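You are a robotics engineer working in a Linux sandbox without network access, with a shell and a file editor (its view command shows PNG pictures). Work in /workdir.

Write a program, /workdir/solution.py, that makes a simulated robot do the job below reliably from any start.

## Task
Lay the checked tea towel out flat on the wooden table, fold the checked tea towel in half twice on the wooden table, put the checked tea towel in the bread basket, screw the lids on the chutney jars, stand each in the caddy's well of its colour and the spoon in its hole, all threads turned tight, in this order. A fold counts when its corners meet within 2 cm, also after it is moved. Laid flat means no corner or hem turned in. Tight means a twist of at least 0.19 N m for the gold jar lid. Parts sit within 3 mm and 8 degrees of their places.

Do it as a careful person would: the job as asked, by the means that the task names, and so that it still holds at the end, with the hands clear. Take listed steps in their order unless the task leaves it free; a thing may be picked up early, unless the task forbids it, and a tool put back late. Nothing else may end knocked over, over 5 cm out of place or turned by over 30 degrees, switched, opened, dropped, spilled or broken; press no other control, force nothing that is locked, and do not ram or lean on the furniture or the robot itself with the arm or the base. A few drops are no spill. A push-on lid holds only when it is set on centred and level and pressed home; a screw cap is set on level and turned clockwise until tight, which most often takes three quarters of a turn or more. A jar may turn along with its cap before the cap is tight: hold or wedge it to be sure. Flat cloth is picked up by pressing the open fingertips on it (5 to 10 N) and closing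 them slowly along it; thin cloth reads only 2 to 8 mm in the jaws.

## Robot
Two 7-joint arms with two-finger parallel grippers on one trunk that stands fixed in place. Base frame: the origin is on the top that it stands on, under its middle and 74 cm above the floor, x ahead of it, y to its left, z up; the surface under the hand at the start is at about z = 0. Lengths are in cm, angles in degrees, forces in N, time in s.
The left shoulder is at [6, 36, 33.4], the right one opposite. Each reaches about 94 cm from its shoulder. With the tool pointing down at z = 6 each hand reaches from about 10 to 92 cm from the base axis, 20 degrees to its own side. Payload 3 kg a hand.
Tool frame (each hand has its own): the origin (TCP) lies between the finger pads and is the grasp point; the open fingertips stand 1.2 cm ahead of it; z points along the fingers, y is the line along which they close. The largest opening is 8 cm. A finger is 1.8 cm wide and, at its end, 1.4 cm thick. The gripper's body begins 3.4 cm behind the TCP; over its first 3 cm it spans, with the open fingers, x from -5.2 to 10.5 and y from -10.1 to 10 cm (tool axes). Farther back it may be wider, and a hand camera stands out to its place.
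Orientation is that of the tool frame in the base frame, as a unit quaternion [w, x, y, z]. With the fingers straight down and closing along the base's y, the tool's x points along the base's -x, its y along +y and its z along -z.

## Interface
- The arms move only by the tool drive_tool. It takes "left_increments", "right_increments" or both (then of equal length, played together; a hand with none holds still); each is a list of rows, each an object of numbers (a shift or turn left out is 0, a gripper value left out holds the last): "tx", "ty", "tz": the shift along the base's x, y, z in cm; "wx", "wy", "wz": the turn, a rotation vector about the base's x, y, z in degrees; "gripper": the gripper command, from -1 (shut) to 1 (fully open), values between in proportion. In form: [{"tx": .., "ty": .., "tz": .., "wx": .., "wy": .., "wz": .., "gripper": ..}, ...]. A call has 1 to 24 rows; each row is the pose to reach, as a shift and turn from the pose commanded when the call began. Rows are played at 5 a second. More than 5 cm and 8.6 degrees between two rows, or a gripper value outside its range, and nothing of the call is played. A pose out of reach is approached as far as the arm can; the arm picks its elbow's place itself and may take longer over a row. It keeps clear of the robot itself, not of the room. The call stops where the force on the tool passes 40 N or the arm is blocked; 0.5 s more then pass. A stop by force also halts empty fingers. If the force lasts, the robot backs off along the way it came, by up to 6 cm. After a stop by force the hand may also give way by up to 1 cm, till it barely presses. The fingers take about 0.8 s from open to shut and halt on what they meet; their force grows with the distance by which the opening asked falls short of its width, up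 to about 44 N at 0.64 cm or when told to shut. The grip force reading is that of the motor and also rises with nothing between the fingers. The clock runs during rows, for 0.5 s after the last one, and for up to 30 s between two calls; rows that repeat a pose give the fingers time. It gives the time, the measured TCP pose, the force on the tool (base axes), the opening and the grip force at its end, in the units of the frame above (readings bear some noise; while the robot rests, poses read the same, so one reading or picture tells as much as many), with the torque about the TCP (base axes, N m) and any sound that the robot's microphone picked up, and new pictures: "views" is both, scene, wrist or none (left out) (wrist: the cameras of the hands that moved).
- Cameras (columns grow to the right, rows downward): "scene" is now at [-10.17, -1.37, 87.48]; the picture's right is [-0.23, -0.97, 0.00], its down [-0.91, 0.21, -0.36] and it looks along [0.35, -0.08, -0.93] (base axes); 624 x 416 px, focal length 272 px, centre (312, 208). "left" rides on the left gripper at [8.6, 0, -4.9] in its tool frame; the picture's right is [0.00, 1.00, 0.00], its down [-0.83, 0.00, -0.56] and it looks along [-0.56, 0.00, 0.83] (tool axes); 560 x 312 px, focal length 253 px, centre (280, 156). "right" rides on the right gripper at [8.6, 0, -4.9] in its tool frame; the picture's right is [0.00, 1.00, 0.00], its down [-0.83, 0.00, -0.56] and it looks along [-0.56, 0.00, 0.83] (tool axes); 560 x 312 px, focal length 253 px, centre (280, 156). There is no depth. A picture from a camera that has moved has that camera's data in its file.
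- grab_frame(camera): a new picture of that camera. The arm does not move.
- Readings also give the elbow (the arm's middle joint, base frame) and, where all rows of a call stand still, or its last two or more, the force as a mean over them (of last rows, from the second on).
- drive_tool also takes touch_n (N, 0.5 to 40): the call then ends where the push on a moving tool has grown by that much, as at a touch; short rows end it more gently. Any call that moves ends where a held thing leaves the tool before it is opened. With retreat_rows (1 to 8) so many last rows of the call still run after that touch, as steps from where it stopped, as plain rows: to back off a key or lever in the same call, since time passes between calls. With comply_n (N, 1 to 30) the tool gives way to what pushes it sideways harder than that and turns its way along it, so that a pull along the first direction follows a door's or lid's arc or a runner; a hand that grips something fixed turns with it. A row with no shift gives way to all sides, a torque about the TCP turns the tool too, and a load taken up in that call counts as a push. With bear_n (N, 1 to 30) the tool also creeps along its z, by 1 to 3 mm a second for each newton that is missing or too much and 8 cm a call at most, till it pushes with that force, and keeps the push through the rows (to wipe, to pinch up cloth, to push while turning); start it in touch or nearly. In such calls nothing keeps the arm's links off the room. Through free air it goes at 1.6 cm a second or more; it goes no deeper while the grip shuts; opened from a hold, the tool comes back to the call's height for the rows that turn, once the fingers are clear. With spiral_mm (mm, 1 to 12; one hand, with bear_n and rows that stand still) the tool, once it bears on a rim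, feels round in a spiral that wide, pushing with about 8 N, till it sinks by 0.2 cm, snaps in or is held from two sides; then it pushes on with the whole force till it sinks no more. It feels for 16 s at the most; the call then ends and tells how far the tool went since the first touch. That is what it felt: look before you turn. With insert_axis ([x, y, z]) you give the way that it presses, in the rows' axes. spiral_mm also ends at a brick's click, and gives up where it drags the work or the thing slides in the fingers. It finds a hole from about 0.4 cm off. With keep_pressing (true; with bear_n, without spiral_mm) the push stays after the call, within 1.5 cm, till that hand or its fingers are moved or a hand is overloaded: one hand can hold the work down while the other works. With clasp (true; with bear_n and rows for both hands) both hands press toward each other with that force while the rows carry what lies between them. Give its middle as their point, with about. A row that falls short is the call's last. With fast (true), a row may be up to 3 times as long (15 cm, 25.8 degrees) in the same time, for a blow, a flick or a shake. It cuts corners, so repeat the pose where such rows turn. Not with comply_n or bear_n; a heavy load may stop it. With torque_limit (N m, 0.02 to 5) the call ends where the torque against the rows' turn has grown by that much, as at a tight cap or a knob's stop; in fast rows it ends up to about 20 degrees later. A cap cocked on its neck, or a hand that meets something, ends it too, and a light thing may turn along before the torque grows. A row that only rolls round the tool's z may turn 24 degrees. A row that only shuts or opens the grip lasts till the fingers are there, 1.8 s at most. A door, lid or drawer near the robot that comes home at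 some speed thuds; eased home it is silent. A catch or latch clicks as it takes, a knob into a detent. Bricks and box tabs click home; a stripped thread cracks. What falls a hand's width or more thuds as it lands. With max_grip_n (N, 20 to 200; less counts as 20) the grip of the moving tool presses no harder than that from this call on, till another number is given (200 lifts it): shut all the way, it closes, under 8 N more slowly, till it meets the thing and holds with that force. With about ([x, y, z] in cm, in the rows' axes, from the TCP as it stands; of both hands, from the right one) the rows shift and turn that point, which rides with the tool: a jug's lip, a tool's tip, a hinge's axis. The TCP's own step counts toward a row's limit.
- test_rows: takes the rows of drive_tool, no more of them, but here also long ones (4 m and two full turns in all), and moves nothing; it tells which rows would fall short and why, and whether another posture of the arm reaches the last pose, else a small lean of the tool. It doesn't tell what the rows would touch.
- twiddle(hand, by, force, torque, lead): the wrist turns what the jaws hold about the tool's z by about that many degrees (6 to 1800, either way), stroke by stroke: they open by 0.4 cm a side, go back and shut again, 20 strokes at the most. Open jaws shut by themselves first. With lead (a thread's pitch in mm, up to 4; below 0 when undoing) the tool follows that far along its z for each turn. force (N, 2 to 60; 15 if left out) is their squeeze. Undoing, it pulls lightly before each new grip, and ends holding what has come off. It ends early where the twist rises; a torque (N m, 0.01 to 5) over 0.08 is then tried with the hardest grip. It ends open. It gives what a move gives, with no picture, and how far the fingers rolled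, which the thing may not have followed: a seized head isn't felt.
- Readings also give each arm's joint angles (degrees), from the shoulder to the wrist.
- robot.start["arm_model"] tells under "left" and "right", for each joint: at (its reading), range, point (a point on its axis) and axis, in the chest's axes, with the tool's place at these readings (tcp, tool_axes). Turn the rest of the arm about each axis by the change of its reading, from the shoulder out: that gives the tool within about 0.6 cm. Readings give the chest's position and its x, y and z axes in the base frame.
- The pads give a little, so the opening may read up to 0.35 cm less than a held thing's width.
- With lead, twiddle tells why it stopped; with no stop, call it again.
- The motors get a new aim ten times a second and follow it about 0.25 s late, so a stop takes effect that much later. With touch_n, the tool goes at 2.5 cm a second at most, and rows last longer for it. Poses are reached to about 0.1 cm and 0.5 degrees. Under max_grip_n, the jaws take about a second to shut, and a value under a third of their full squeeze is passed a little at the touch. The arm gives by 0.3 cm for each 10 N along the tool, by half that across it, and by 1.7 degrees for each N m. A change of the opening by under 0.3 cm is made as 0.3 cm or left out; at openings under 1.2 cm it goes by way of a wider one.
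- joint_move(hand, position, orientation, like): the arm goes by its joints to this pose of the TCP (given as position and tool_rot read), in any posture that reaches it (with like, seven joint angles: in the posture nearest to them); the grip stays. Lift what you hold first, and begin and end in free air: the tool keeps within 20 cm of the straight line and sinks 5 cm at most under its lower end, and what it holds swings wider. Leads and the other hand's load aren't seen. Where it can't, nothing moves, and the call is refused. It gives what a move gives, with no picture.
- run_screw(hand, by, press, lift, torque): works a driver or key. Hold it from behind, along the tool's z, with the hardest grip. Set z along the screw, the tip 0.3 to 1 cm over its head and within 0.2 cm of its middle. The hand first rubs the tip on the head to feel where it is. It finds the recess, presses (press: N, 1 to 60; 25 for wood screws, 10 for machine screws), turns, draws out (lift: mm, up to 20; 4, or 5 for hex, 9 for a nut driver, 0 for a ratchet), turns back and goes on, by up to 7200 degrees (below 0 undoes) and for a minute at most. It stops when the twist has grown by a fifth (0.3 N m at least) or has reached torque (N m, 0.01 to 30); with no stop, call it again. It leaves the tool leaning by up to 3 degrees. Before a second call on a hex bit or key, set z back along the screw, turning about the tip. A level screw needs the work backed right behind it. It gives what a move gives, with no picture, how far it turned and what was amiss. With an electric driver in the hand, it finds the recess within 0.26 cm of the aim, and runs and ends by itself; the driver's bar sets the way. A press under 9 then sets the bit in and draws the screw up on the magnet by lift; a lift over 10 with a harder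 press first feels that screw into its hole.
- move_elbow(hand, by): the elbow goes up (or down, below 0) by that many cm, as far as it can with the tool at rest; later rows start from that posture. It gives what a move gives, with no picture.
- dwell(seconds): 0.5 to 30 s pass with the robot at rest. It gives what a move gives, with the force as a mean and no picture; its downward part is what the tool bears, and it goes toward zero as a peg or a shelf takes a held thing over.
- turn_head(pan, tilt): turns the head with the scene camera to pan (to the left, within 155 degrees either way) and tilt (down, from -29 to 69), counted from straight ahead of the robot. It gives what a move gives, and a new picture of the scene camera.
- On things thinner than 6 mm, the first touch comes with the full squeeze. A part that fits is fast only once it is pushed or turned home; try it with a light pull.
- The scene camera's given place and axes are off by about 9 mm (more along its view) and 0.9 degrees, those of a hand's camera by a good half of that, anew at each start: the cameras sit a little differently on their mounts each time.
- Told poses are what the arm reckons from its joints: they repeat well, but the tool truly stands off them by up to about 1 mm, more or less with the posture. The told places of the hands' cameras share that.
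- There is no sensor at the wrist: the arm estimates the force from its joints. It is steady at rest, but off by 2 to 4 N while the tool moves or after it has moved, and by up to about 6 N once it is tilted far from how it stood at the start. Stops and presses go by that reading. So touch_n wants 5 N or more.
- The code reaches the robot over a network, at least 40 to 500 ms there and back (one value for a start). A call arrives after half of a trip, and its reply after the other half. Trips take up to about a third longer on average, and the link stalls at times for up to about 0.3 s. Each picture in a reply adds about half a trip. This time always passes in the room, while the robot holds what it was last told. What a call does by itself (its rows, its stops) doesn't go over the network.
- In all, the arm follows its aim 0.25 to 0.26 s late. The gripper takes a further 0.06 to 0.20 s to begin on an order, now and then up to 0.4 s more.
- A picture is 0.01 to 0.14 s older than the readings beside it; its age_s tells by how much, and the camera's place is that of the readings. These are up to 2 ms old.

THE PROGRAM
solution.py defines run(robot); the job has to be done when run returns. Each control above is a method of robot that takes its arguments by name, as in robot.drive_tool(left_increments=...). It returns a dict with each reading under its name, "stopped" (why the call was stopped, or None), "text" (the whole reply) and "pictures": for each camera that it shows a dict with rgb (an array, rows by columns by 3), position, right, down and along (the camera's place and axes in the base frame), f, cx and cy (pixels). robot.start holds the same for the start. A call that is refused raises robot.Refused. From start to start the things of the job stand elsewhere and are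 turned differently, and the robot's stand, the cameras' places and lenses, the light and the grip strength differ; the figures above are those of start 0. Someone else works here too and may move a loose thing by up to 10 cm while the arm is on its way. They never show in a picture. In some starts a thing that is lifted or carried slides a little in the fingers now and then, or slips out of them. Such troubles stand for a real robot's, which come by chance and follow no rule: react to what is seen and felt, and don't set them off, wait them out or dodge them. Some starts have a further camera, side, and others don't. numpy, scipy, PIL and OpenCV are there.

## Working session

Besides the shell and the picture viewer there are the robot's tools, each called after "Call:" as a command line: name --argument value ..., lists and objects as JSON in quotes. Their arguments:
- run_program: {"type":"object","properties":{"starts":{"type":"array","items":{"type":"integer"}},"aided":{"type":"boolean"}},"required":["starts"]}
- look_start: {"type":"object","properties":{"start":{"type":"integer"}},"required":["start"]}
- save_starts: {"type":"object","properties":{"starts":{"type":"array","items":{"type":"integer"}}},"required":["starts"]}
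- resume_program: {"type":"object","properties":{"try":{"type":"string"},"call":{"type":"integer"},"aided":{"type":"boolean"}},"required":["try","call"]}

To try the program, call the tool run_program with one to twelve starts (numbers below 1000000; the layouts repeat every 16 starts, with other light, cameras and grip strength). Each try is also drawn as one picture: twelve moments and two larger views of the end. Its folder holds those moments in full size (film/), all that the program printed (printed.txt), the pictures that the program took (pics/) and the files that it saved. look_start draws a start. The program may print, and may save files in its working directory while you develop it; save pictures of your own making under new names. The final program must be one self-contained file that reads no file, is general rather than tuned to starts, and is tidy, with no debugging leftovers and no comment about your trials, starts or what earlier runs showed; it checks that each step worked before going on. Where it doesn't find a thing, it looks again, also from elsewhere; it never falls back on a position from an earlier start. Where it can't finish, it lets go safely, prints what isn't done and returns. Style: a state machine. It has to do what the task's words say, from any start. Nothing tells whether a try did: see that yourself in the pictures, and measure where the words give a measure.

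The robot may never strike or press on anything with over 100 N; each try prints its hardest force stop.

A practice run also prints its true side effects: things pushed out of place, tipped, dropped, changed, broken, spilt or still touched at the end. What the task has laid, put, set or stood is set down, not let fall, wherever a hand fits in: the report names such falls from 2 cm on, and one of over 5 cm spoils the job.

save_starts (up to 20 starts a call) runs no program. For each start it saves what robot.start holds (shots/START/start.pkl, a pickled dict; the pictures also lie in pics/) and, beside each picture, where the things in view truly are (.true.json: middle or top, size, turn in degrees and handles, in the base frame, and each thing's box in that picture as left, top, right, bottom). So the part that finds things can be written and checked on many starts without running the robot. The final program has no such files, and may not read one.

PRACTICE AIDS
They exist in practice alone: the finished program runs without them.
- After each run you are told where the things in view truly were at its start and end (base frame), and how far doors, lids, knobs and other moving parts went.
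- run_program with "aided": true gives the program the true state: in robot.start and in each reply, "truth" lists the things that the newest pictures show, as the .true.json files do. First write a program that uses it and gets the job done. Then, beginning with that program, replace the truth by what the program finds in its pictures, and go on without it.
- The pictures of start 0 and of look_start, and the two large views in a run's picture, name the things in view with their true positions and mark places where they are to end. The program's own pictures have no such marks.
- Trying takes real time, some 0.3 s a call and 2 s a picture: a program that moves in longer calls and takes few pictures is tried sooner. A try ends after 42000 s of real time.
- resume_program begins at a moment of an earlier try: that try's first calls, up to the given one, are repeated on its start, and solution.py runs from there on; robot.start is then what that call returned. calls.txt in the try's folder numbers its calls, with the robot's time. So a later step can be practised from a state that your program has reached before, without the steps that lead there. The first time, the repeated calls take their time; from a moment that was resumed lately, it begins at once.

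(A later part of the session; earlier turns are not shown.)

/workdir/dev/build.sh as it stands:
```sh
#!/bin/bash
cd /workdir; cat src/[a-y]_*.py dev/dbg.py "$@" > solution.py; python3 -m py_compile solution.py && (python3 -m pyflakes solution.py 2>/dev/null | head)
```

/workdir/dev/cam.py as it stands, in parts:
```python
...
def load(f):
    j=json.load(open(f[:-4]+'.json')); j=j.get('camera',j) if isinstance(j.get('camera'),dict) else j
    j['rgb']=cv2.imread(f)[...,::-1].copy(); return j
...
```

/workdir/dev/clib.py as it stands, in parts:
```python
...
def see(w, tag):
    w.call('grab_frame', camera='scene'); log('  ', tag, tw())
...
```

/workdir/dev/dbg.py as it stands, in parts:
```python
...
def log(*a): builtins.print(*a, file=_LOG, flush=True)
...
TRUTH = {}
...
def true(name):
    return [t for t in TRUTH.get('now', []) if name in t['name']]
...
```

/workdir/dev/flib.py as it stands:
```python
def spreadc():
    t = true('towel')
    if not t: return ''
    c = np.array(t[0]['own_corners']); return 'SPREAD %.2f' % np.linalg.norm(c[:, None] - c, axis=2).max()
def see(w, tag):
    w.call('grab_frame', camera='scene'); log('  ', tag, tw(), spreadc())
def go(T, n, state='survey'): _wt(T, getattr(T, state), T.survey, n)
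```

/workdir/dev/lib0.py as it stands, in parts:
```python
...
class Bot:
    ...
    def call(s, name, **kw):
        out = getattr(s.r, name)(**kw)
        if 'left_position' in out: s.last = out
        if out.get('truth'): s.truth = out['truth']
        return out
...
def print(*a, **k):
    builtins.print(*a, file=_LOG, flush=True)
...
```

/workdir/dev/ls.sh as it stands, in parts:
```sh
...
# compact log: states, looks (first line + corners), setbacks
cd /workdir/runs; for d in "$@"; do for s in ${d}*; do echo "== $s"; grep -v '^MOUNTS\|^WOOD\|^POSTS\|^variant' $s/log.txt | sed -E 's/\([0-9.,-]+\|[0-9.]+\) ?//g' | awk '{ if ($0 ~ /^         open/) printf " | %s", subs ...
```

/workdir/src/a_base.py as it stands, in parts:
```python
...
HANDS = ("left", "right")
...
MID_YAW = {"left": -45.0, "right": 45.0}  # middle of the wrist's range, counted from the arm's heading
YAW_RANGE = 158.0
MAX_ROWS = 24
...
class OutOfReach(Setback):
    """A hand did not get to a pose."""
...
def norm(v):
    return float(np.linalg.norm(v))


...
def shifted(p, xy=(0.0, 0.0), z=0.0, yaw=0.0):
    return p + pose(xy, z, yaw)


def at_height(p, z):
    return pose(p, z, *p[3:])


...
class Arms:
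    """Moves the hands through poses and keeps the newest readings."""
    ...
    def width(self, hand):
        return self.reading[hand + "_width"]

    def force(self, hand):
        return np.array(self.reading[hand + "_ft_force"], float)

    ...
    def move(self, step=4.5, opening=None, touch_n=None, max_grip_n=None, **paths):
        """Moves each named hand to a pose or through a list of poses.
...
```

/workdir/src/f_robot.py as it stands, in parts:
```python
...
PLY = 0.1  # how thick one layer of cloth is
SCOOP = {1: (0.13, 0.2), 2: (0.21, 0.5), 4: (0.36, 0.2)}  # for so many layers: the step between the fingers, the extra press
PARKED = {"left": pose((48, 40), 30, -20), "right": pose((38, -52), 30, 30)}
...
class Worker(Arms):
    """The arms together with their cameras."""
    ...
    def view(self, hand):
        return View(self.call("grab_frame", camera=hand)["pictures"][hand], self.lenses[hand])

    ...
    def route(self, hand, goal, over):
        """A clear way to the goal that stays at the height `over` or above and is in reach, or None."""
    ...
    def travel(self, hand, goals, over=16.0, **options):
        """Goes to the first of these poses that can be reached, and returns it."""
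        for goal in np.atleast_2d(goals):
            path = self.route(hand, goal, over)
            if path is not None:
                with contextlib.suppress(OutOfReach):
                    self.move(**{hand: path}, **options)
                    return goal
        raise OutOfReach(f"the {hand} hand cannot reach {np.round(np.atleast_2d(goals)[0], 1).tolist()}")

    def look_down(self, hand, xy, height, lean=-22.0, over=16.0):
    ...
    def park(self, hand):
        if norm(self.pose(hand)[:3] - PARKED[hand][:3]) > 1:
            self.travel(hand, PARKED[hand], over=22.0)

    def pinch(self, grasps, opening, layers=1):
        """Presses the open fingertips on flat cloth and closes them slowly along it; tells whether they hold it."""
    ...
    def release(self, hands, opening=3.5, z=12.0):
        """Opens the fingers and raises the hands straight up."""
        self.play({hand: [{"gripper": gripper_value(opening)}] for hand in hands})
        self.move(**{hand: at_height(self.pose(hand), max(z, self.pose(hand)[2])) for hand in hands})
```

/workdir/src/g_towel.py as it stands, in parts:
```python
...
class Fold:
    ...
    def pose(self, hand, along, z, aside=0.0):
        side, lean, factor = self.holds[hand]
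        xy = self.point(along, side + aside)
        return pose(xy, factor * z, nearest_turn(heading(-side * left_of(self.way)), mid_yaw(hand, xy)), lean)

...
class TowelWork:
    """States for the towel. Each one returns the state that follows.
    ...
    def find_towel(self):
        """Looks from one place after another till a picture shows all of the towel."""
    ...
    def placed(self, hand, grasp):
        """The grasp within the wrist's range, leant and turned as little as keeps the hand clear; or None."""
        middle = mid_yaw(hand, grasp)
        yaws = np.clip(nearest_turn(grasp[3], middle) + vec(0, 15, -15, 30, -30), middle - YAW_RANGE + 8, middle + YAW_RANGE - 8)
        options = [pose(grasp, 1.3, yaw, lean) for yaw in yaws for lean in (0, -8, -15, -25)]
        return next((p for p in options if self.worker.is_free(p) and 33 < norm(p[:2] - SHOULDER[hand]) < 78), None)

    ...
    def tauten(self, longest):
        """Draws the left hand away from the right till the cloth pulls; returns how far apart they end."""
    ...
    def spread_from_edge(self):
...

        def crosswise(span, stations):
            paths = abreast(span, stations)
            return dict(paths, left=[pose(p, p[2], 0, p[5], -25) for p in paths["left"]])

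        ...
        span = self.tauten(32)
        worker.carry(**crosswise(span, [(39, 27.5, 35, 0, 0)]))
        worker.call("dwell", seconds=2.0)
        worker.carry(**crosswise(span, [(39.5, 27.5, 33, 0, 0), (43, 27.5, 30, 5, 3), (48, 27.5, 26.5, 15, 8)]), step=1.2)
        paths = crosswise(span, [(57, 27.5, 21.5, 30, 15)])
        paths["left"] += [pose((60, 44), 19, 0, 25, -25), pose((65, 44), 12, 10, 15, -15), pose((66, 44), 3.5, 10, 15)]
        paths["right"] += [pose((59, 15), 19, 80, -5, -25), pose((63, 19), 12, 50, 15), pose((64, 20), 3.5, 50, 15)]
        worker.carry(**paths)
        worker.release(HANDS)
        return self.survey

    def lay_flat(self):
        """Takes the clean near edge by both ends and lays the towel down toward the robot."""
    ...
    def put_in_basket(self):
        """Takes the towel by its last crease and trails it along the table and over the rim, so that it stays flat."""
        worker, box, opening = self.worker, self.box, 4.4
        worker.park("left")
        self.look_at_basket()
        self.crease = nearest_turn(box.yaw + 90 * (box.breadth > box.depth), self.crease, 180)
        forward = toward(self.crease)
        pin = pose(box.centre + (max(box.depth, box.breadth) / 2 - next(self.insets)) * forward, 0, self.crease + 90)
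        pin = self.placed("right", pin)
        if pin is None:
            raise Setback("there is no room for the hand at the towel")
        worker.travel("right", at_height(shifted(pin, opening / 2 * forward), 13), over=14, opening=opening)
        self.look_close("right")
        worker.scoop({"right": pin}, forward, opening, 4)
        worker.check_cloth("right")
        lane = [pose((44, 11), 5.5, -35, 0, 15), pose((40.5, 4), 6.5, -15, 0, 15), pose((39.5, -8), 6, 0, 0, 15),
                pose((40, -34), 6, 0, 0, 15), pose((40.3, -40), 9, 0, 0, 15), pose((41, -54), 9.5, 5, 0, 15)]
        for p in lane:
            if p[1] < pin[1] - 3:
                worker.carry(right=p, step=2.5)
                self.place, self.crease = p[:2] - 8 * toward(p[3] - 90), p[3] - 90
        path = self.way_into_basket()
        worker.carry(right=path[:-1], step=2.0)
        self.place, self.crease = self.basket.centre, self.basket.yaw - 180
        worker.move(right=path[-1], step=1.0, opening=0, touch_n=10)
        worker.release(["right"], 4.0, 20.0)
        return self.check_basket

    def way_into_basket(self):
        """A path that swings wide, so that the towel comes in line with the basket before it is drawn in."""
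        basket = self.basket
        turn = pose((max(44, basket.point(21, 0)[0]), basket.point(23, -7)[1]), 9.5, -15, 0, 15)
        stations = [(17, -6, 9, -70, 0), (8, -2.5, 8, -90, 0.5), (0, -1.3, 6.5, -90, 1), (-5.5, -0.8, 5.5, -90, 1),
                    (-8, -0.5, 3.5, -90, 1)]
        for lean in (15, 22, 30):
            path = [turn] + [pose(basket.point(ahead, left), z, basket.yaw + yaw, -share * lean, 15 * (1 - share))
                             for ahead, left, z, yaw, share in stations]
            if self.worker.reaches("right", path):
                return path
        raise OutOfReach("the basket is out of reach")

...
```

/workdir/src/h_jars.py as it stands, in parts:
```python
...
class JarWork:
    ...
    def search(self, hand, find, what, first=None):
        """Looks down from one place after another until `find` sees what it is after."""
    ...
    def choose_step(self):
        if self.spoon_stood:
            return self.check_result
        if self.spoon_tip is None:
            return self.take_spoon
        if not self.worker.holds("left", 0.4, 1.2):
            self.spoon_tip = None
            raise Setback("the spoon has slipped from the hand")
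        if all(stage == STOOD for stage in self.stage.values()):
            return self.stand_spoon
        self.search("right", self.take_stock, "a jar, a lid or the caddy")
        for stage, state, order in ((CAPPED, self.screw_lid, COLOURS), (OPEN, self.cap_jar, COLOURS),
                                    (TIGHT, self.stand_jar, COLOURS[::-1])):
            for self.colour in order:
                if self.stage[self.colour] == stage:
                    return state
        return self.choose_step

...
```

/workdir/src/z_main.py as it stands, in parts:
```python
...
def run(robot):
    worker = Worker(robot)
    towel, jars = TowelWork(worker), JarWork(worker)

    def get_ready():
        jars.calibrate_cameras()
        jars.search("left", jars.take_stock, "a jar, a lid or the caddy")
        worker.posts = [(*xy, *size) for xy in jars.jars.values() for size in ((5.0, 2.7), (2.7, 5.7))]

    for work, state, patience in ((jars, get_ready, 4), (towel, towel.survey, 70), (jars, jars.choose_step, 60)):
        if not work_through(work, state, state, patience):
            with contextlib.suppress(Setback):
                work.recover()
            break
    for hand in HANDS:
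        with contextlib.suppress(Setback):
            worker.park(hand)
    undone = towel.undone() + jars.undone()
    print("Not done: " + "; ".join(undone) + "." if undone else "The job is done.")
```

```bash
cd /workdir; ls shots | head -20 | tr '\n' ' '; ls shots/3 shots/3/pics; python3 - <<'E'
import json,glob
out=[]
for s in range(16):
    for f in glob.glob('/workdir/shots/%d/**/*.true.json'%s,recursive=True):
        j=json.load(open(f)); j=j if isinstance(j,list) else j.get('things',j)
        c=[t for t in j if 'caddy' in t['name']]
        if c: out.append(c[0]['centre'][:2]); break
print(out)
open('/workdir/dev/dbg.py','a').write('''CADDIES = %s
def layout():
    c = next(t['centre'][:2] for _, T in TRUTH['all'] for t in T if 'caddy' in t['name'])
    return int(np.linalg.norm(np.array(CADDIES) - c, axis=1).argmin())
'''%out)
E
```

```text
0 1 10 11 12 13 14 15 2 3 4 5 6 7 8 9 shots/3:
pics
start.pkl

shots/3/pics:
000_left.json
000_left.png
000_left.true.json
000_right.json
000_right.png
000_right.true.json
000_scene.json
000_scene.png
000_scene.true.json
[[22.1, 2.3], [23.9, 1.7], [20.5, 4.9], [20.5, 2.7], [23.6, 2.9], [19.7, 2.0], [20.6, 4.2], [18.1, 4.0], [23.3, 1.8], [20.8, 2.0], [24.1, 3.7], [23.4, 5.2], [22.7, 3.1], [21.2, 2.3], [21.1, 2.8], [20.0, 4.3]]
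```

```bash
cd /workdir; python3 - <<'E'
p='src/g_towel.py'; s=open(p).read()
a=s.index("        def crosswise(span, stations):"); b=s.index("        worker.release(HANDS)\n        return self.survey\n\n    def lay_flat")
s=s[:a]+'''        def across(span, stations):
            return {"left": [pose((x, y + span / 2), z, 0, 0, -25) for x, y, z, _ in stations],
                    "right": [pose((x, y - span / 2), z, yaw) for x, y, z, yaw in stations]}

        worker.carry(left=[at_height(worker.pose("left"), 8)], right=[pose((44, 10), 10, 90)])
        worker.carry(**across(29, [(48, 25, 22, 90), (44, 25, 35, 90)]))
        span = self.tauten(32)
        worker.carry(**across(span - 1, [(39, 27.5, 35, RYAW)]))  # the turn opens the pleat that hangs from the right hand
        worker.call("dwell", seconds=2.0)
        worker.carry(**across(span - 1, [(39.5, 27.5, 33, RYAW), (42, 27.5, 30, RYAW), (47, 27.5, 25.5, RYAW)]), step=1.2)
        worker.carry(left=[pose((58, 44), 19, 0, 25, -25), pose((65, 44), 12, 10, 15, -15), pose((66, 44), 3.5, 10, 15)],
                     right=[pose((55, 15), 18, 30, 10), pose((61, 19), 11, 50, 15), pose((64, 20), 3.5, 50, 15)])
'''+s[b:]
open(p,'w').write(s)
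E
cat > dev/e1.py <<'E'
_sp = TowelWork.spread_from_edge
def spread_from_edge(T):
    global RYAW
    RYAW = (45, 0, -35)[layout() % 3]; log('RYAW', RYAW); _c = Worker.carry
    def carry(w, *a, **k):
        _c(w, *a, **k); see(w, 'carried')
    Worker.carry = carry
    try: _sp(T)
    finally: Worker.carry = _c
    T.find_towel(); raise SystemExit
TowelWork.spread_from_edge = spread_from_edge
E
cat >> dev/dbg.py <<'E'
_reaches = Arms.reaches; NFAIL = {}
def reaches(self, hand, path):
    t = self.robot.test_rows; box = []
    class R:
        def test_rows(_, **k): box.append(t(**k)); return box[0]
    rb, self.robot = self.robot, R()
    try: r = _reaches(self, hand, path)
    finally: self.robot = rb
    key = self.reading['time_s']; NFAIL[key] = NFAIL.get(key, 0) + (not r)
    if not r and NFAIL[key] < 3: log('    noreach', hand[0], self.pose(hand).round(), '->', np.atleast_2d(path)[-1].round(), [round(x) for x in self.reading[hand + '_joint angles']], str(box[0])[:260].replace('\n', ' '))
    return r
Arms.reaches = reaches
E
dev/build.sh dev/clib.py dev/flib.py src/z_main.py dev/e1.py dev/full.py
```

```text
(no output)
```

Call:
run_program --starts '[16,17,18,19,20,21]' --aided true

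```text
start 16: the program ran to its end; ended at 186 s after 126 calls; force stops 0; side effects: none; picture: runs/134_start16/film.png
truly, at the start (base frame, cm): checked tea towel middle [22.6, -24.2, 1.8], its own corners [[19.6, -16.6, 0.1], [14.1, -22.2, 2.0], [29.0, -35.4, 0.3], [36.9, -20.6, 0.1]], 31% lying open; wooden table top [36.9, -26.2, 0.0], turned -90.0 degrees; bread basket top [20.7, -56.4, 0.5], turned -77.0 degrees; wooden caddy middle [22.1, 2.3, 1.2], turned -101.0 degrees; cilantro chutney jar middle [30.8, 18.6, 3.0], turned -85.0 degrees; tomato chutney jar middle [23.0, 18.0, 3.0], turned -85.0 degrees; chutney spoon middle [19.4, 14.4, 6.3], turned -85.0 degrees; gold jar lid middle [15.2, 17.3, 1.1], turned -85.0 degrees; gold jar lid middle [7.4, 16.6, 1.1], turned -85.0 degrees; leaflet middle [64.6, -24.0, 13.3], turned -90.0 degrees; bread basket middle [20.7, -56.4, 2.0], turned -77.0 degrees
truly, at the end (base frame, cm): checked tea towel middle [57.5, 29.4, 0.7], its own corners [[51.0, 10.1, 0.1], [61.5, 18.8, 2.3], [66.4, 48.8, 0.1], [40.7, 45.3, 0.1]], 71% lying open; wooden table top [36.9, -26.2, 0.0], turned -90.0 degrees; bread basket top [20.7, -56.4, 0.5], turned -77.0 degrees; wooden caddy middle [22.1, 2.3, 1.2], turned -101.0 degrees; cilantro chutney jar middle [30.8, 18.6, 3.0], turned -85.0 degrees; tomato chutney jar middle [23.0, 18.0, 3.0], turned -85.0 degrees; chutney spoon middle [19.4, 14.4, 6.3], turned -85.0 degrees; gold jar lid middle [15.2, 17.3, 1.1], turned -85.0 degrees; gold jar lid middle [7.4, 16.6, 1.1], turned -85.0 degrees; bread basket middle [20.7, -56.4, 2.0], turned -77.0 degrees; leaflet middle [64.6, -24.0, 13.3], turned -90.0 degrees

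start 17: the program ran to its end; ended at 189 s after 135 calls; force stops 0; side effects: none; picture: runs/134_start17/film.png
truly, at the start (base frame, cm): checked tea towel middle [22.6, -24.2, 1.8], its own corners [[19.6, -16.6, 0.1], [14.1, -22.2, 2.0], [29.0, -35.4, 0.3], [36.9, -20.6, 0.1]], 31% lying open; wooden table top [36.9, -26.2, 0.0], turned -90.0 degrees; wooden caddy middle [23.9, 1.7, 1.2], turned -74.0 degrees; cilantro chutney jar middle [30.9, 18.0, 3.0], turned -93.0 degrees; tomato chutney jar middle [23.2, 18.5, 3.0], turned -93.0 degrees; chutney spoon middle [19.1, 15.5, 6.3], turned -93.0 degrees; gold jar lid middle [15.4, 18.9, 1.1], turned -93.0 degrees; gold jar lid middle [7.6, 19.4, 1.1], turned -93.0 degrees; leaflet middle [63.5, -19.4, 13.3], turned -84.0 degrees
truly, at the end (base frame, cm): checked tea towel middle [56.7, 29.3, 0.7], its own corners [[45.8, 7.2, 0.1], [61.6, 19.2, 0.7], [68.0, 45.0, 2.0], [43.2, 46.3, 0.1]], 71% lying open; wooden table top [36.9, -26.2, 0.0], turned -90.0 degrees; wooden caddy middle [23.9, 1.7, 1.2], turned -74.0 degrees; cilantro chutney jar middle [30.9, 18.0, 3.0], turned -93.0 degrees; tomato chutney jar middle [23.2, 18.5, 3.0], turned -93.0 degrees; chutney spoon middle [19.1, 15.5, 6.3], turned -93.0 degrees; gold jar lid middle [15.4, 18.9, 1.1], turned -93.0 degrees; gold jar lid middle [7.6, 19.4, 1.1], turned -93.0 degrees; bread basket middle [16.4, -58.5, 2.0], turned -92.0 degrees

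start 18: the program ran to its end; ended at 190 s after 119 calls; force stops 0; side effects: none; picture: runs/134_start18/film.png
truly, at the start (base frame, cm): checked tea towel middle [22.6, -24.2, 1.8], its own corners [[19.6, -16.6, 0.1], [14.1, -22.2, 2.0], [29.0, -35.4, 0.3], [36.9, -20.6, 0.1]], 31% lying open; wooden table top [36.9, -26.2, 0.0], turned -90.0 degrees; wooden caddy middle [20.5, 4.9, 1.2], turned -80.0 degrees; cilantro chutney jar middle [31.1, 20.7, 3.0], turned -82.0 degrees; tomato chutney jar middle [23.4, 19.6, 3.0], turned -82.0 degrees; chutney spoon middle [19.9, 15.9, 6.3], turned -82.0 degrees; gold jar lid middle [15.6, 18.5, 1.1], turned -82.0 degrees; gold jar lid middle [7.9, 17.4, 1.1], turned -82.0 degrees; leaflet middle [62.4, -21.5, 13.3], turned -91.0 degrees; bread basket middle [21.6, -57.0, 2.0], turned -86.0 degrees
truly, at the end (base frame, cm): checked tea towel middle [57.2, 29.7, 0.6], its own corners [[46.8, 7.6, 0.5], [62.0, 18.2, 0.8], [69.2, 50.0, 0.1], [41.6, 45.5, 0.1]], 75% lying open; wooden table top [36.9, -26.2, 0.0], turned -90.0 degrees; wooden caddy middle [20.5, 4.9, 1.2], turned -80.0 degrees; cilantro chutney jar middle [31.1, 20.7, 3.0], turned -82.0 degrees; tomato chutney jar middle [23.4, 19.6, 3.0], turned -82.0 degrees; chutney spoon middle [19.9, 15.9, 6.3], turned -82.0 degrees; gold jar lid middle [15.6, 18.5, 1.1], turned -82.0 degrees; gold jar lid middle [7.9, 17.4, 1.1], turned -82.0 degrees; bread basket middle [21.6, -57.0, 2.0], turned -86.0 degrees; leaflet middle [62.4, -21.5, 13.3], turned -91.0 degrees

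start 19: the program ran to its end; ended at 180 s after 119 calls; force stops 0; side effects: none; picture: runs/134_start19/film.png
truly, at the start (base frame, cm): checked tea towel middle [22.6, -24.2, 1.8], its own corners [[19.6, -16.6, 0.1], [14.1, -22.2, 2.0], [29.0, -35.4, 0.3], [36.9, -20.6, 0.1]], 31% lying open; wooden table top [36.9, -26.2, 0.0], turned -90.0 degrees; wooden caddy middle [20.5, 2.7, 1.2], turned -87.0 degrees; cilantro chutney jar middle [31.0, 18.0, 3.0], turned -86.0 degrees; tomato chutney jar middle [23.2, 17.5, 3.0], turned -86.0 degrees; chutney spoon middle [19.5, 14.1, 6.3], turned -86.0 degrees; gold jar lid middle [15.4, 17.0, 1.1], turned -86.0 degrees; gold jar lid middle [7.7, 16.5, 1.1], turned -86.0 degrees; leaflet middle [65.6, -25.3, 13.3], turned -88.0 degrees; bread basket middle [21.6, -57.3, 2.0], turned -91.0 degrees
truly, at the end (base frame, cm): checked tea towel middle [56.0, 29.5, 0.3], its own corners [[49.9, 8.8, 0.1], [69.7, 12.7, 0.1], [67.8, 49.6, 0.2], [40.8, 46.8, 0.1]], 86% lying open; wooden table top [36.9, -26.2, 0.0], turned -90.0 degrees; wooden caddy middle [20.5, 2.7, 1.2], turned -87.0 degrees; cilantro chutney jar middle [31.0, 18.0, 3.0], turned -86.0 degrees; tomato chutney jar middle [23.2, 17.5, 3.0], turned -86.0 degrees; chutney spoon middle [19.5, 14.1, 6.3], turned -86.0 degrees; gold jar lid middle [15.4, 17.0, 1.1], turned -86.0 degrees; gold jar lid middle [7.7, 16.5, 1.1], turned -86.0 degrees; bread basket middle [21.6, -57.3, 2.0], turned -91.0 degrees; leaflet middle [65.6, -25.3, 13.3], turned -88.0 degrees

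start 20: the program ran to its end; ended at 196 s after 127 calls; force stops 0; side effects: none; picture: runs/134_start20/film.png
truly, at the start (base frame, cm): checked tea towel middle [22.6, -24.2, 1.8], its own corners [[19.6, -16.6, 0.1], [14.1, -22.2, 2.0], [29.0, -35.4, 0.3], [36.9, -20.6, 0.1]], 31% lying open; wooden table top [36.9, -26.2, 0.0], turned -90.0 degrees; wooden caddy middle [23.6, 2.9, 1.2], turned -89.0 degrees; cilantro chutney jar middle [30.8, 17.1, 3.0], turned -97.0 degrees; tomato chutney jar middle [23.0, 18.1, 3.0], turned -97.0 degrees; chutney spoon middle [18.8, 15.4, 6.3], turned -97.0 degrees; gold jar lid middle [15.3, 19.1, 1.1], turned -97.0 degrees; gold jar lid middle [7.6, 20.1, 1.1], turned -97.0 degrees; leaflet middle [64.7, -18.5, 13.3], turned -90.0 degrees; bread basket middle [20.5, -56.4, 2.0], turned -84.0 degrees
truly, at the end (base frame, cm): checked tea towel middle [57.7, 29.3, 0.4], its own corners [[47.2, 6.8, 0.1], [60.5, 19.9, 1.8], [70.8, 49.0, 0.1], [40.1, 45.8, 0.1]], 81% lying open; wooden table top [36.9, -26.2, 0.0], turned -90.0 degrees; wooden caddy middle [23.6, 2.9, 1.2], turned -89.0 degrees; cilantro chutney jar middle [30.8, 17.1, 3.0], turned -97.0 degrees; tomato chutney jar middle [23.0, 18.1, 3.0], turned -97.0 degrees; chutney spoon middle [18.8, 15.4, 6.3], turned -97.0 degrees; gold jar lid middle [15.3, 19.1, 1.1], turned -97.0 degrees; gold jar lid middle [7.6, 20.1, 1.1], turned -97.0 degrees; bread basket middle [20.5, -56.4, 2.0], turned -84.0 degrees

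start 21: the program ran to its end; ended at 189 s after 125 calls; force stops 0; side effects: none; picture: runs/134_start21/film.png
truly, at the start (base frame, cm): checked tea towel middle [22.6, -24.2, 1.8], its own corners [[19.6, -16.6, 0.1], [14.1, -22.2, 2.0], [29.0, -35.4, 0.3], [36.9, -20.6, 0.1]], 31% lying open; wooden table top [36.9, -26.2, 0.0], turned -90.0 degrees; wooden caddy middle [19.7, 2.0, 1.2], turned -118.0 degrees; cilantro chutney jar middle [31.1, 17.5, 3.0], turned -90.0 degrees; tomato chutney jar middle [23.3, 17.5, 3.0], turned -90.0 degrees; chutney spoon middle [19.4, 14.3, 6.3], turned -90.0 degrees; gold jar lid middle [15.5, 17.5, 1.1], turned -90.0 degrees; gold jar lid middle [7.7, 17.5, 1.1], turned -90.0 degrees; leaflet middle [63.0, -19.5, 13.3], turned -85.0 degrees; bread basket middle [17.9, -57.8, 2.0], turned -83.0 degrees; narrow dish middle [19.4, 17.5, 1.3], turned -90.0 degrees
truly, at the end (base frame, cm): checked tea towel middle [57.3, 29.1, 0.5], its own corners [[45.3, 12.6, 0.4], [62.1, 19.0, 0.4], [69.9, 47.7, 0.2], [42.3, 45.2, 0.1]], 75% lying open; wooden table top [36.9, -26.2, 0.0], turned -90.0 degrees; wooden caddy middle [19.7, 2.0, 1.2], turned -118.0 degrees; cilantro chutney jar middle [31.1, 17.5, 3.0], turned -90.0 degrees; tomato chutney jar middle [23.3, 17.5, 3.0], turned -90.0 degrees; chutney spoon middle [19.4, 14.3, 6.3], turned -90.0 degrees; gold jar lid middle [15.5, 17.5, 1.1], turned -90.0 degrees; gold jar lid middle [7.7, 17.5, 1.1], turned -90.0 degrees; bread basket middle [17.9, -57.8, 2.0], turned -83.0 degrees
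```

```bash
cd /workdir; for s in 16 17 18 19 20 21; do grep -E "RYAW|carried" runs/134_start$s/log.txt | sed -E 's/.*\[\[([^]]*)\].*/(\1)/' | tr '\n' ' '; echo; done; grep -h noreach runs/134_start17/log.txt | tail -2 | cut -c1-400; A=""; for s in 16 17 18 19 20 21; do A="$A 134_start$s:$(ls runs/134_start$s/pics | grep left.png | tail -1 | cut -d_ -f1)"; done; python3 dev/v6.py 6 $A; cp /tmp/m.png /tmp/m1.png; python3 - <<'E'
import cv2,glob,numpy as np
R=[]
for s in range(16,22):
    F=sorted(glob.glob('/workdir/runs/134_start%d/pics/*scene.png'%s))[-5:]
    R.append(np.vstack([cv2.resize(cv2.imread(F[i])[20:210,80:290],(271,245)) for i in (2,)]))
a=cv2.imread('/tmp/m1.png'); b=np.hstack(R); b=cv2.resize(b,(a.shape[1],b.shape[0])); cv2.imwrite('/tmp/m.png',np.vstack([a,b]))
E
```

```text
RYAW 45 (60.7,20.2,0.1) (46.7,11.1,9.9) (42.6,11.6,9.9) (50.4,12.1,0.3) (51.0,10.1,0.1) 
RYAW 0 (61.5,21.7,0.1) (47.0,6.5,8.7) (36.1,8.8,8.5) (43.3,8.4,0.1) (45.8,7.2,0.4) 
RYAW -35 (62.5,21.4,0.1) (46.6,6.2,8.5) (36.0,9.2,8.4) (44.8,7.8,0.1) (46.8,7.6,0.5) 
RYAW 45 (61.9,20.9,0.1) (48.7,7.5,8.5) (40.5,8.4,8.3) (48.7,8.9,0.1) (49.9,8.8,0.1) 
RYAW 0 (61.7,21.1,0.1) (45.9,5.7,8.7) (38.9,7.7,8.3) (47.2,7.0,0.1) (47.2,7.0,1.0) 
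RYAW -35 (61.7,21.4,0.1) (47.0,7.2,8.3) (34.4,9.6,8.8) (41.5,10.0,0.1) (45.3,12.5,0.4) 
    noreach r [64. 20. 12. 50. 15.  0.] -> [ 38. -52.  30.  30.   0.   0.] [17, 65, 43, 67, -47, 49, 13] {'stopped': None, 'text': 'right hand would fall short: row 3 (row 3: the arm would meet the other arm; short by 0.0 cm and 12.0 degrees; another posture of the arm reaches the last pose)', 'right hand would fall short': 'row 3 (row 3: the arm would meet the o
    noreach r [64. 20. 12. 50. 15.  0.] -> [ 38. -52.  30.  30.   0.   0.] [17, 65, 43, 67, -47, 49, 13] {'stopped': None, 'text': 'right hand would fall short: row 2, 3, 4 (row 2: the arm would meet the other arm; short by 3.0 cm and 0.0 degrees; another posture of the arm reaches the last pose)', 'right hand would fall short': 'row 2, 3, 4 (row 2: the arm would
```

View /tmp/m.png

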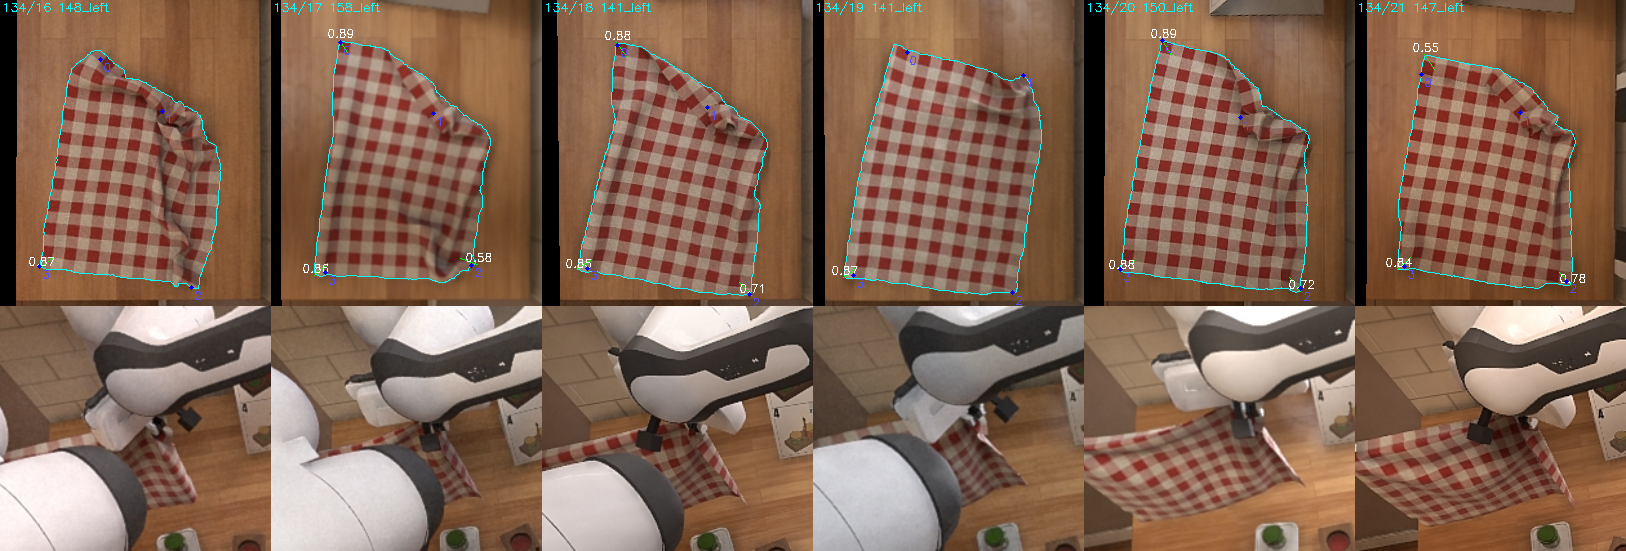

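```bash
cd /workdir; sed -i "s/str(box\[0\])\[:260\].replace('\\\\n', ' ')/box[0][hand + ' hand would fall short'][:130]/" dev/dbg.py; for s in 16 17 20 21; do grep -h -E "noreach|look l" runs/134_start$s/log.txt | sed -E "s/\{'stopped': None, 'text': '[a-z]* hand would fall short: //" | tail -n +4 | cut -c1-190 | tail -4; echo; done
```

```text
   look l False [48.95 28.11] 19.8x37.4 y-2.8 s8.32 e0.12 (63.0,31.2|0.89) (60.9,20.2|0.88) 
   look l True [57.01 30.43] 27.9x33.7 y8.3 s6.75 e0.20 (40.7,45.5|0.87) 

    noreach r [64. 20. 12. 50. 15.  0.] -> [ 38. -52.  30.  30.   0.   0.] [17, 65, 43, 67, -47, 49, 13] row 3 (row 3: the arm would meet the other arm; short by 0.0 cm and 12.0 degrees; ano
    noreach r [64. 20. 12. 50. 15.  0.] -> [ 38. -52.  30.  30.   0.   0.] [17, 65, 43, 67, -47, 49, 13] row 2, 3, 4 (row 2: the arm would meet the other arm; short by 3.0 cm and 0.0 degrees
   look l False [45.87 28.7 ] 10.2x37.9 y-13.2 s7.90 e0.14 (41.7,46.6|0.85) 
   look l True [56.63 28.64] 26.8x37.5 y5.9 s9.08 e0.15 (45.6,6.8|0.89) (41.3,46.8|0.86) 

   look l True [49.84 29.07] 20.0x37.1 y-1.1 s8.27 e0.15 (61.8,21.3|0.89) (64.1,32.8|0.87) 
   look l True [57.58 28.93] 29.7x38.6 y7.9 s10.11 e0.14 (47.3,6.7|0.89) (40.1,46.1|0.88) (70.5,49.6|0.73) 

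    noreach l [ 26. -27.  31. -33. -19.  -0.] -> [  34.  -22.   13. -146.    0.    0.] [59, 33, 14, 74, 4, 88, 38] row 2, 3 (row 2: the arm would meet the other arm; short by 5.1 cm and 30.0
   look l True [49.63 29.44] 20.0x37.0 y-0.2 s8.34 e0.14 (61.8,21.6|0.88) (63.8,33.2|0.87) 
   look l True [56.8  29.55] 28.3x36.2 y7.2 s7.47 e0.18 (41.1,45.7|0.84) (70.7,48.4|0.79) 
```

```bash
cd /workdir; python3 - <<'E'
p='src/g_towel.py'; s=open(p).read()
s=s.replace("RYAW","-8")
s=s.replace("""        for lean in (15, 22, 30):""","""        for lean in (22, 30, 38):""")
s=s.replace("""            if self.worker.reaches("right", path):
                return path
        raise OutOfReach("the basket""","""            if self.worker.reaches("right", path + [shifted(path[-1], 2 * basket.left)]):
                return path
        raise OutOfReach("the basket""")
s=s.replace("middle - YAW_RANGE + 8, middle + YAW_RANGE - 8)","middle - YAW_RANGE, middle + YAW_RANGE)")
s=s.replace("""        worker, box, opening = self.worker, self.box, 4.4
""","""        worker, box, inset = self.worker, self.box, next(self.insets)
        opening = inset + 1.5
""").replace("/ 2 - next(self.insets)) * forward","/ 2 - inset) * forward")
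open(p,'w').write(s)
p='src/a_base.py'; s=open(p).read()
s=s.replace("YAW_RANGE = 158.0","YAW_RANGE = 135.0")
open(p,'w').write(s)
p='src/f_robot.py'; s=open(p).read()
s=s.replace("4: (0.36, 0.2)","4: (0.26, 0.45)")
s=s.replace("""        for goal in np.atleast_2d(goals):
            path = self.route(hand, goal, over)
            if path is not None:
                with contextlib.suppress(OutOfReach):
                    self.move(**{hand: path}, **options)
                    return goal
        raise OutOfReach(f"the {hand} hand cannot reach {np.round(np.atleast_2d(goals)[0], 1).tolist()}")
""","""        for _ in range(2):
            for goal in np.atleast_2d(goals):
                path = self.route(hand, goal, over)
                if path is not None:
                    with contextlib.suppress(OutOfReach):
                        self.move(**{hand: path}, **options)
                        return goal
            self.raise_elbows(*HANDS)
        raise OutOfReach(f"the {hand} hand cannot reach {np.round(np.atleast_2d(goals)[0], 1).tolist()}")

    def raise_elbows(self, *hands):
        \"\"\"Brings back elbows that have swung sideways, where they hinder both arms.\"\"\"
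        for hand in hands:
            with contextlib.suppress(Setback):
                self.call("move_elbow", hand=hand, by=20.0)
""")
s=s.replace("""            self.travel(hand, PARKED[hand], over=22.0)
""","""            self.travel(hand, PARKED[hand], over=22.0)
            self.raise_elbows(hand)
""")
open(p,'w').write(s)
p='src/h_jars.py'; s=open(p).read()
s=s.replace("""            return self.stand_spoon
        self.search("right",""","""            return self.stand_spoon
        self.worker.raise_elbows(*HANDS)
        self.search("right",""")
open(p,'w').write(s)
E
grep -n "YAW_RANGE" src/*.py | cut -c1-80
cat > dev/e2.py <<'E'
_pb = TowelWork.put_in_basket
def put_in_basket(T):
    T.insets = itertools.cycle([(2.9, 4.5)[layout() % 2]]); _pg = Worker.play_grips
    def pg(w, *a):
        w.view('right'); r = _pg(w, *a); w.view('right'); log('   closed', w.width('right'), w.force('right')); return r
    Worker.play_grips = pg
    try: return _pb(T)
    finally: Worker.play_grips = _pg
TowelWork.put_in_basket = put_in_basket
_re = Worker.raise_elbows
def re_(w, *hands):
    for h in hands:
        a = w.reading[h + '_joint angles']; _re(w, h); b = w.reading[h + '_joint angles']
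        if abs(a[2]) > 12 or abs(b[2]) > 12: log('    elbow', h[0], [round(x) for x in a[:5]], '->', [round(x) for x in b[:5]])
Worker.raise_elbows = re_
_wb = TowelWork.way_into_basket
def wb(T):
    r = _wb(T); log('   lean', r[-1][4]); return r
TowelWork.way_into_basket = wb
_fd = Worker.feel_down
def fd(w, h, z, **k):
    r = _fd(w, h, z, **k)
    if h == 'right' and w.pose(h)[1] < 10: log('    well', w.pose(h), 'aim %.2f' % z, w.force(h), [t['centre'] for t in true('chutney jar')])
    return r
Worker.feel_down = fd
E
sed -i 's/^LIMIT = .*/LIMIT = (25, 60, True)/' dev/full.py; sed -i 's/(towel, towel.survey, 70), (jars, jars.choose_step, 60)/(towel, towel.survey, 70), (jars, jars.choose_step, 40)/' src/z_main.py; dev/build.sh dev/clib.py dev/flib.py src/z_main.py dev/e2.py dev/full.py
```

```text
src/a_base.py:21:YAW_RANGE = 135.0
src/g_towel.py:195:        yaws = np.clip(nearest_turn(grasp[3], middle) + vec(0
```

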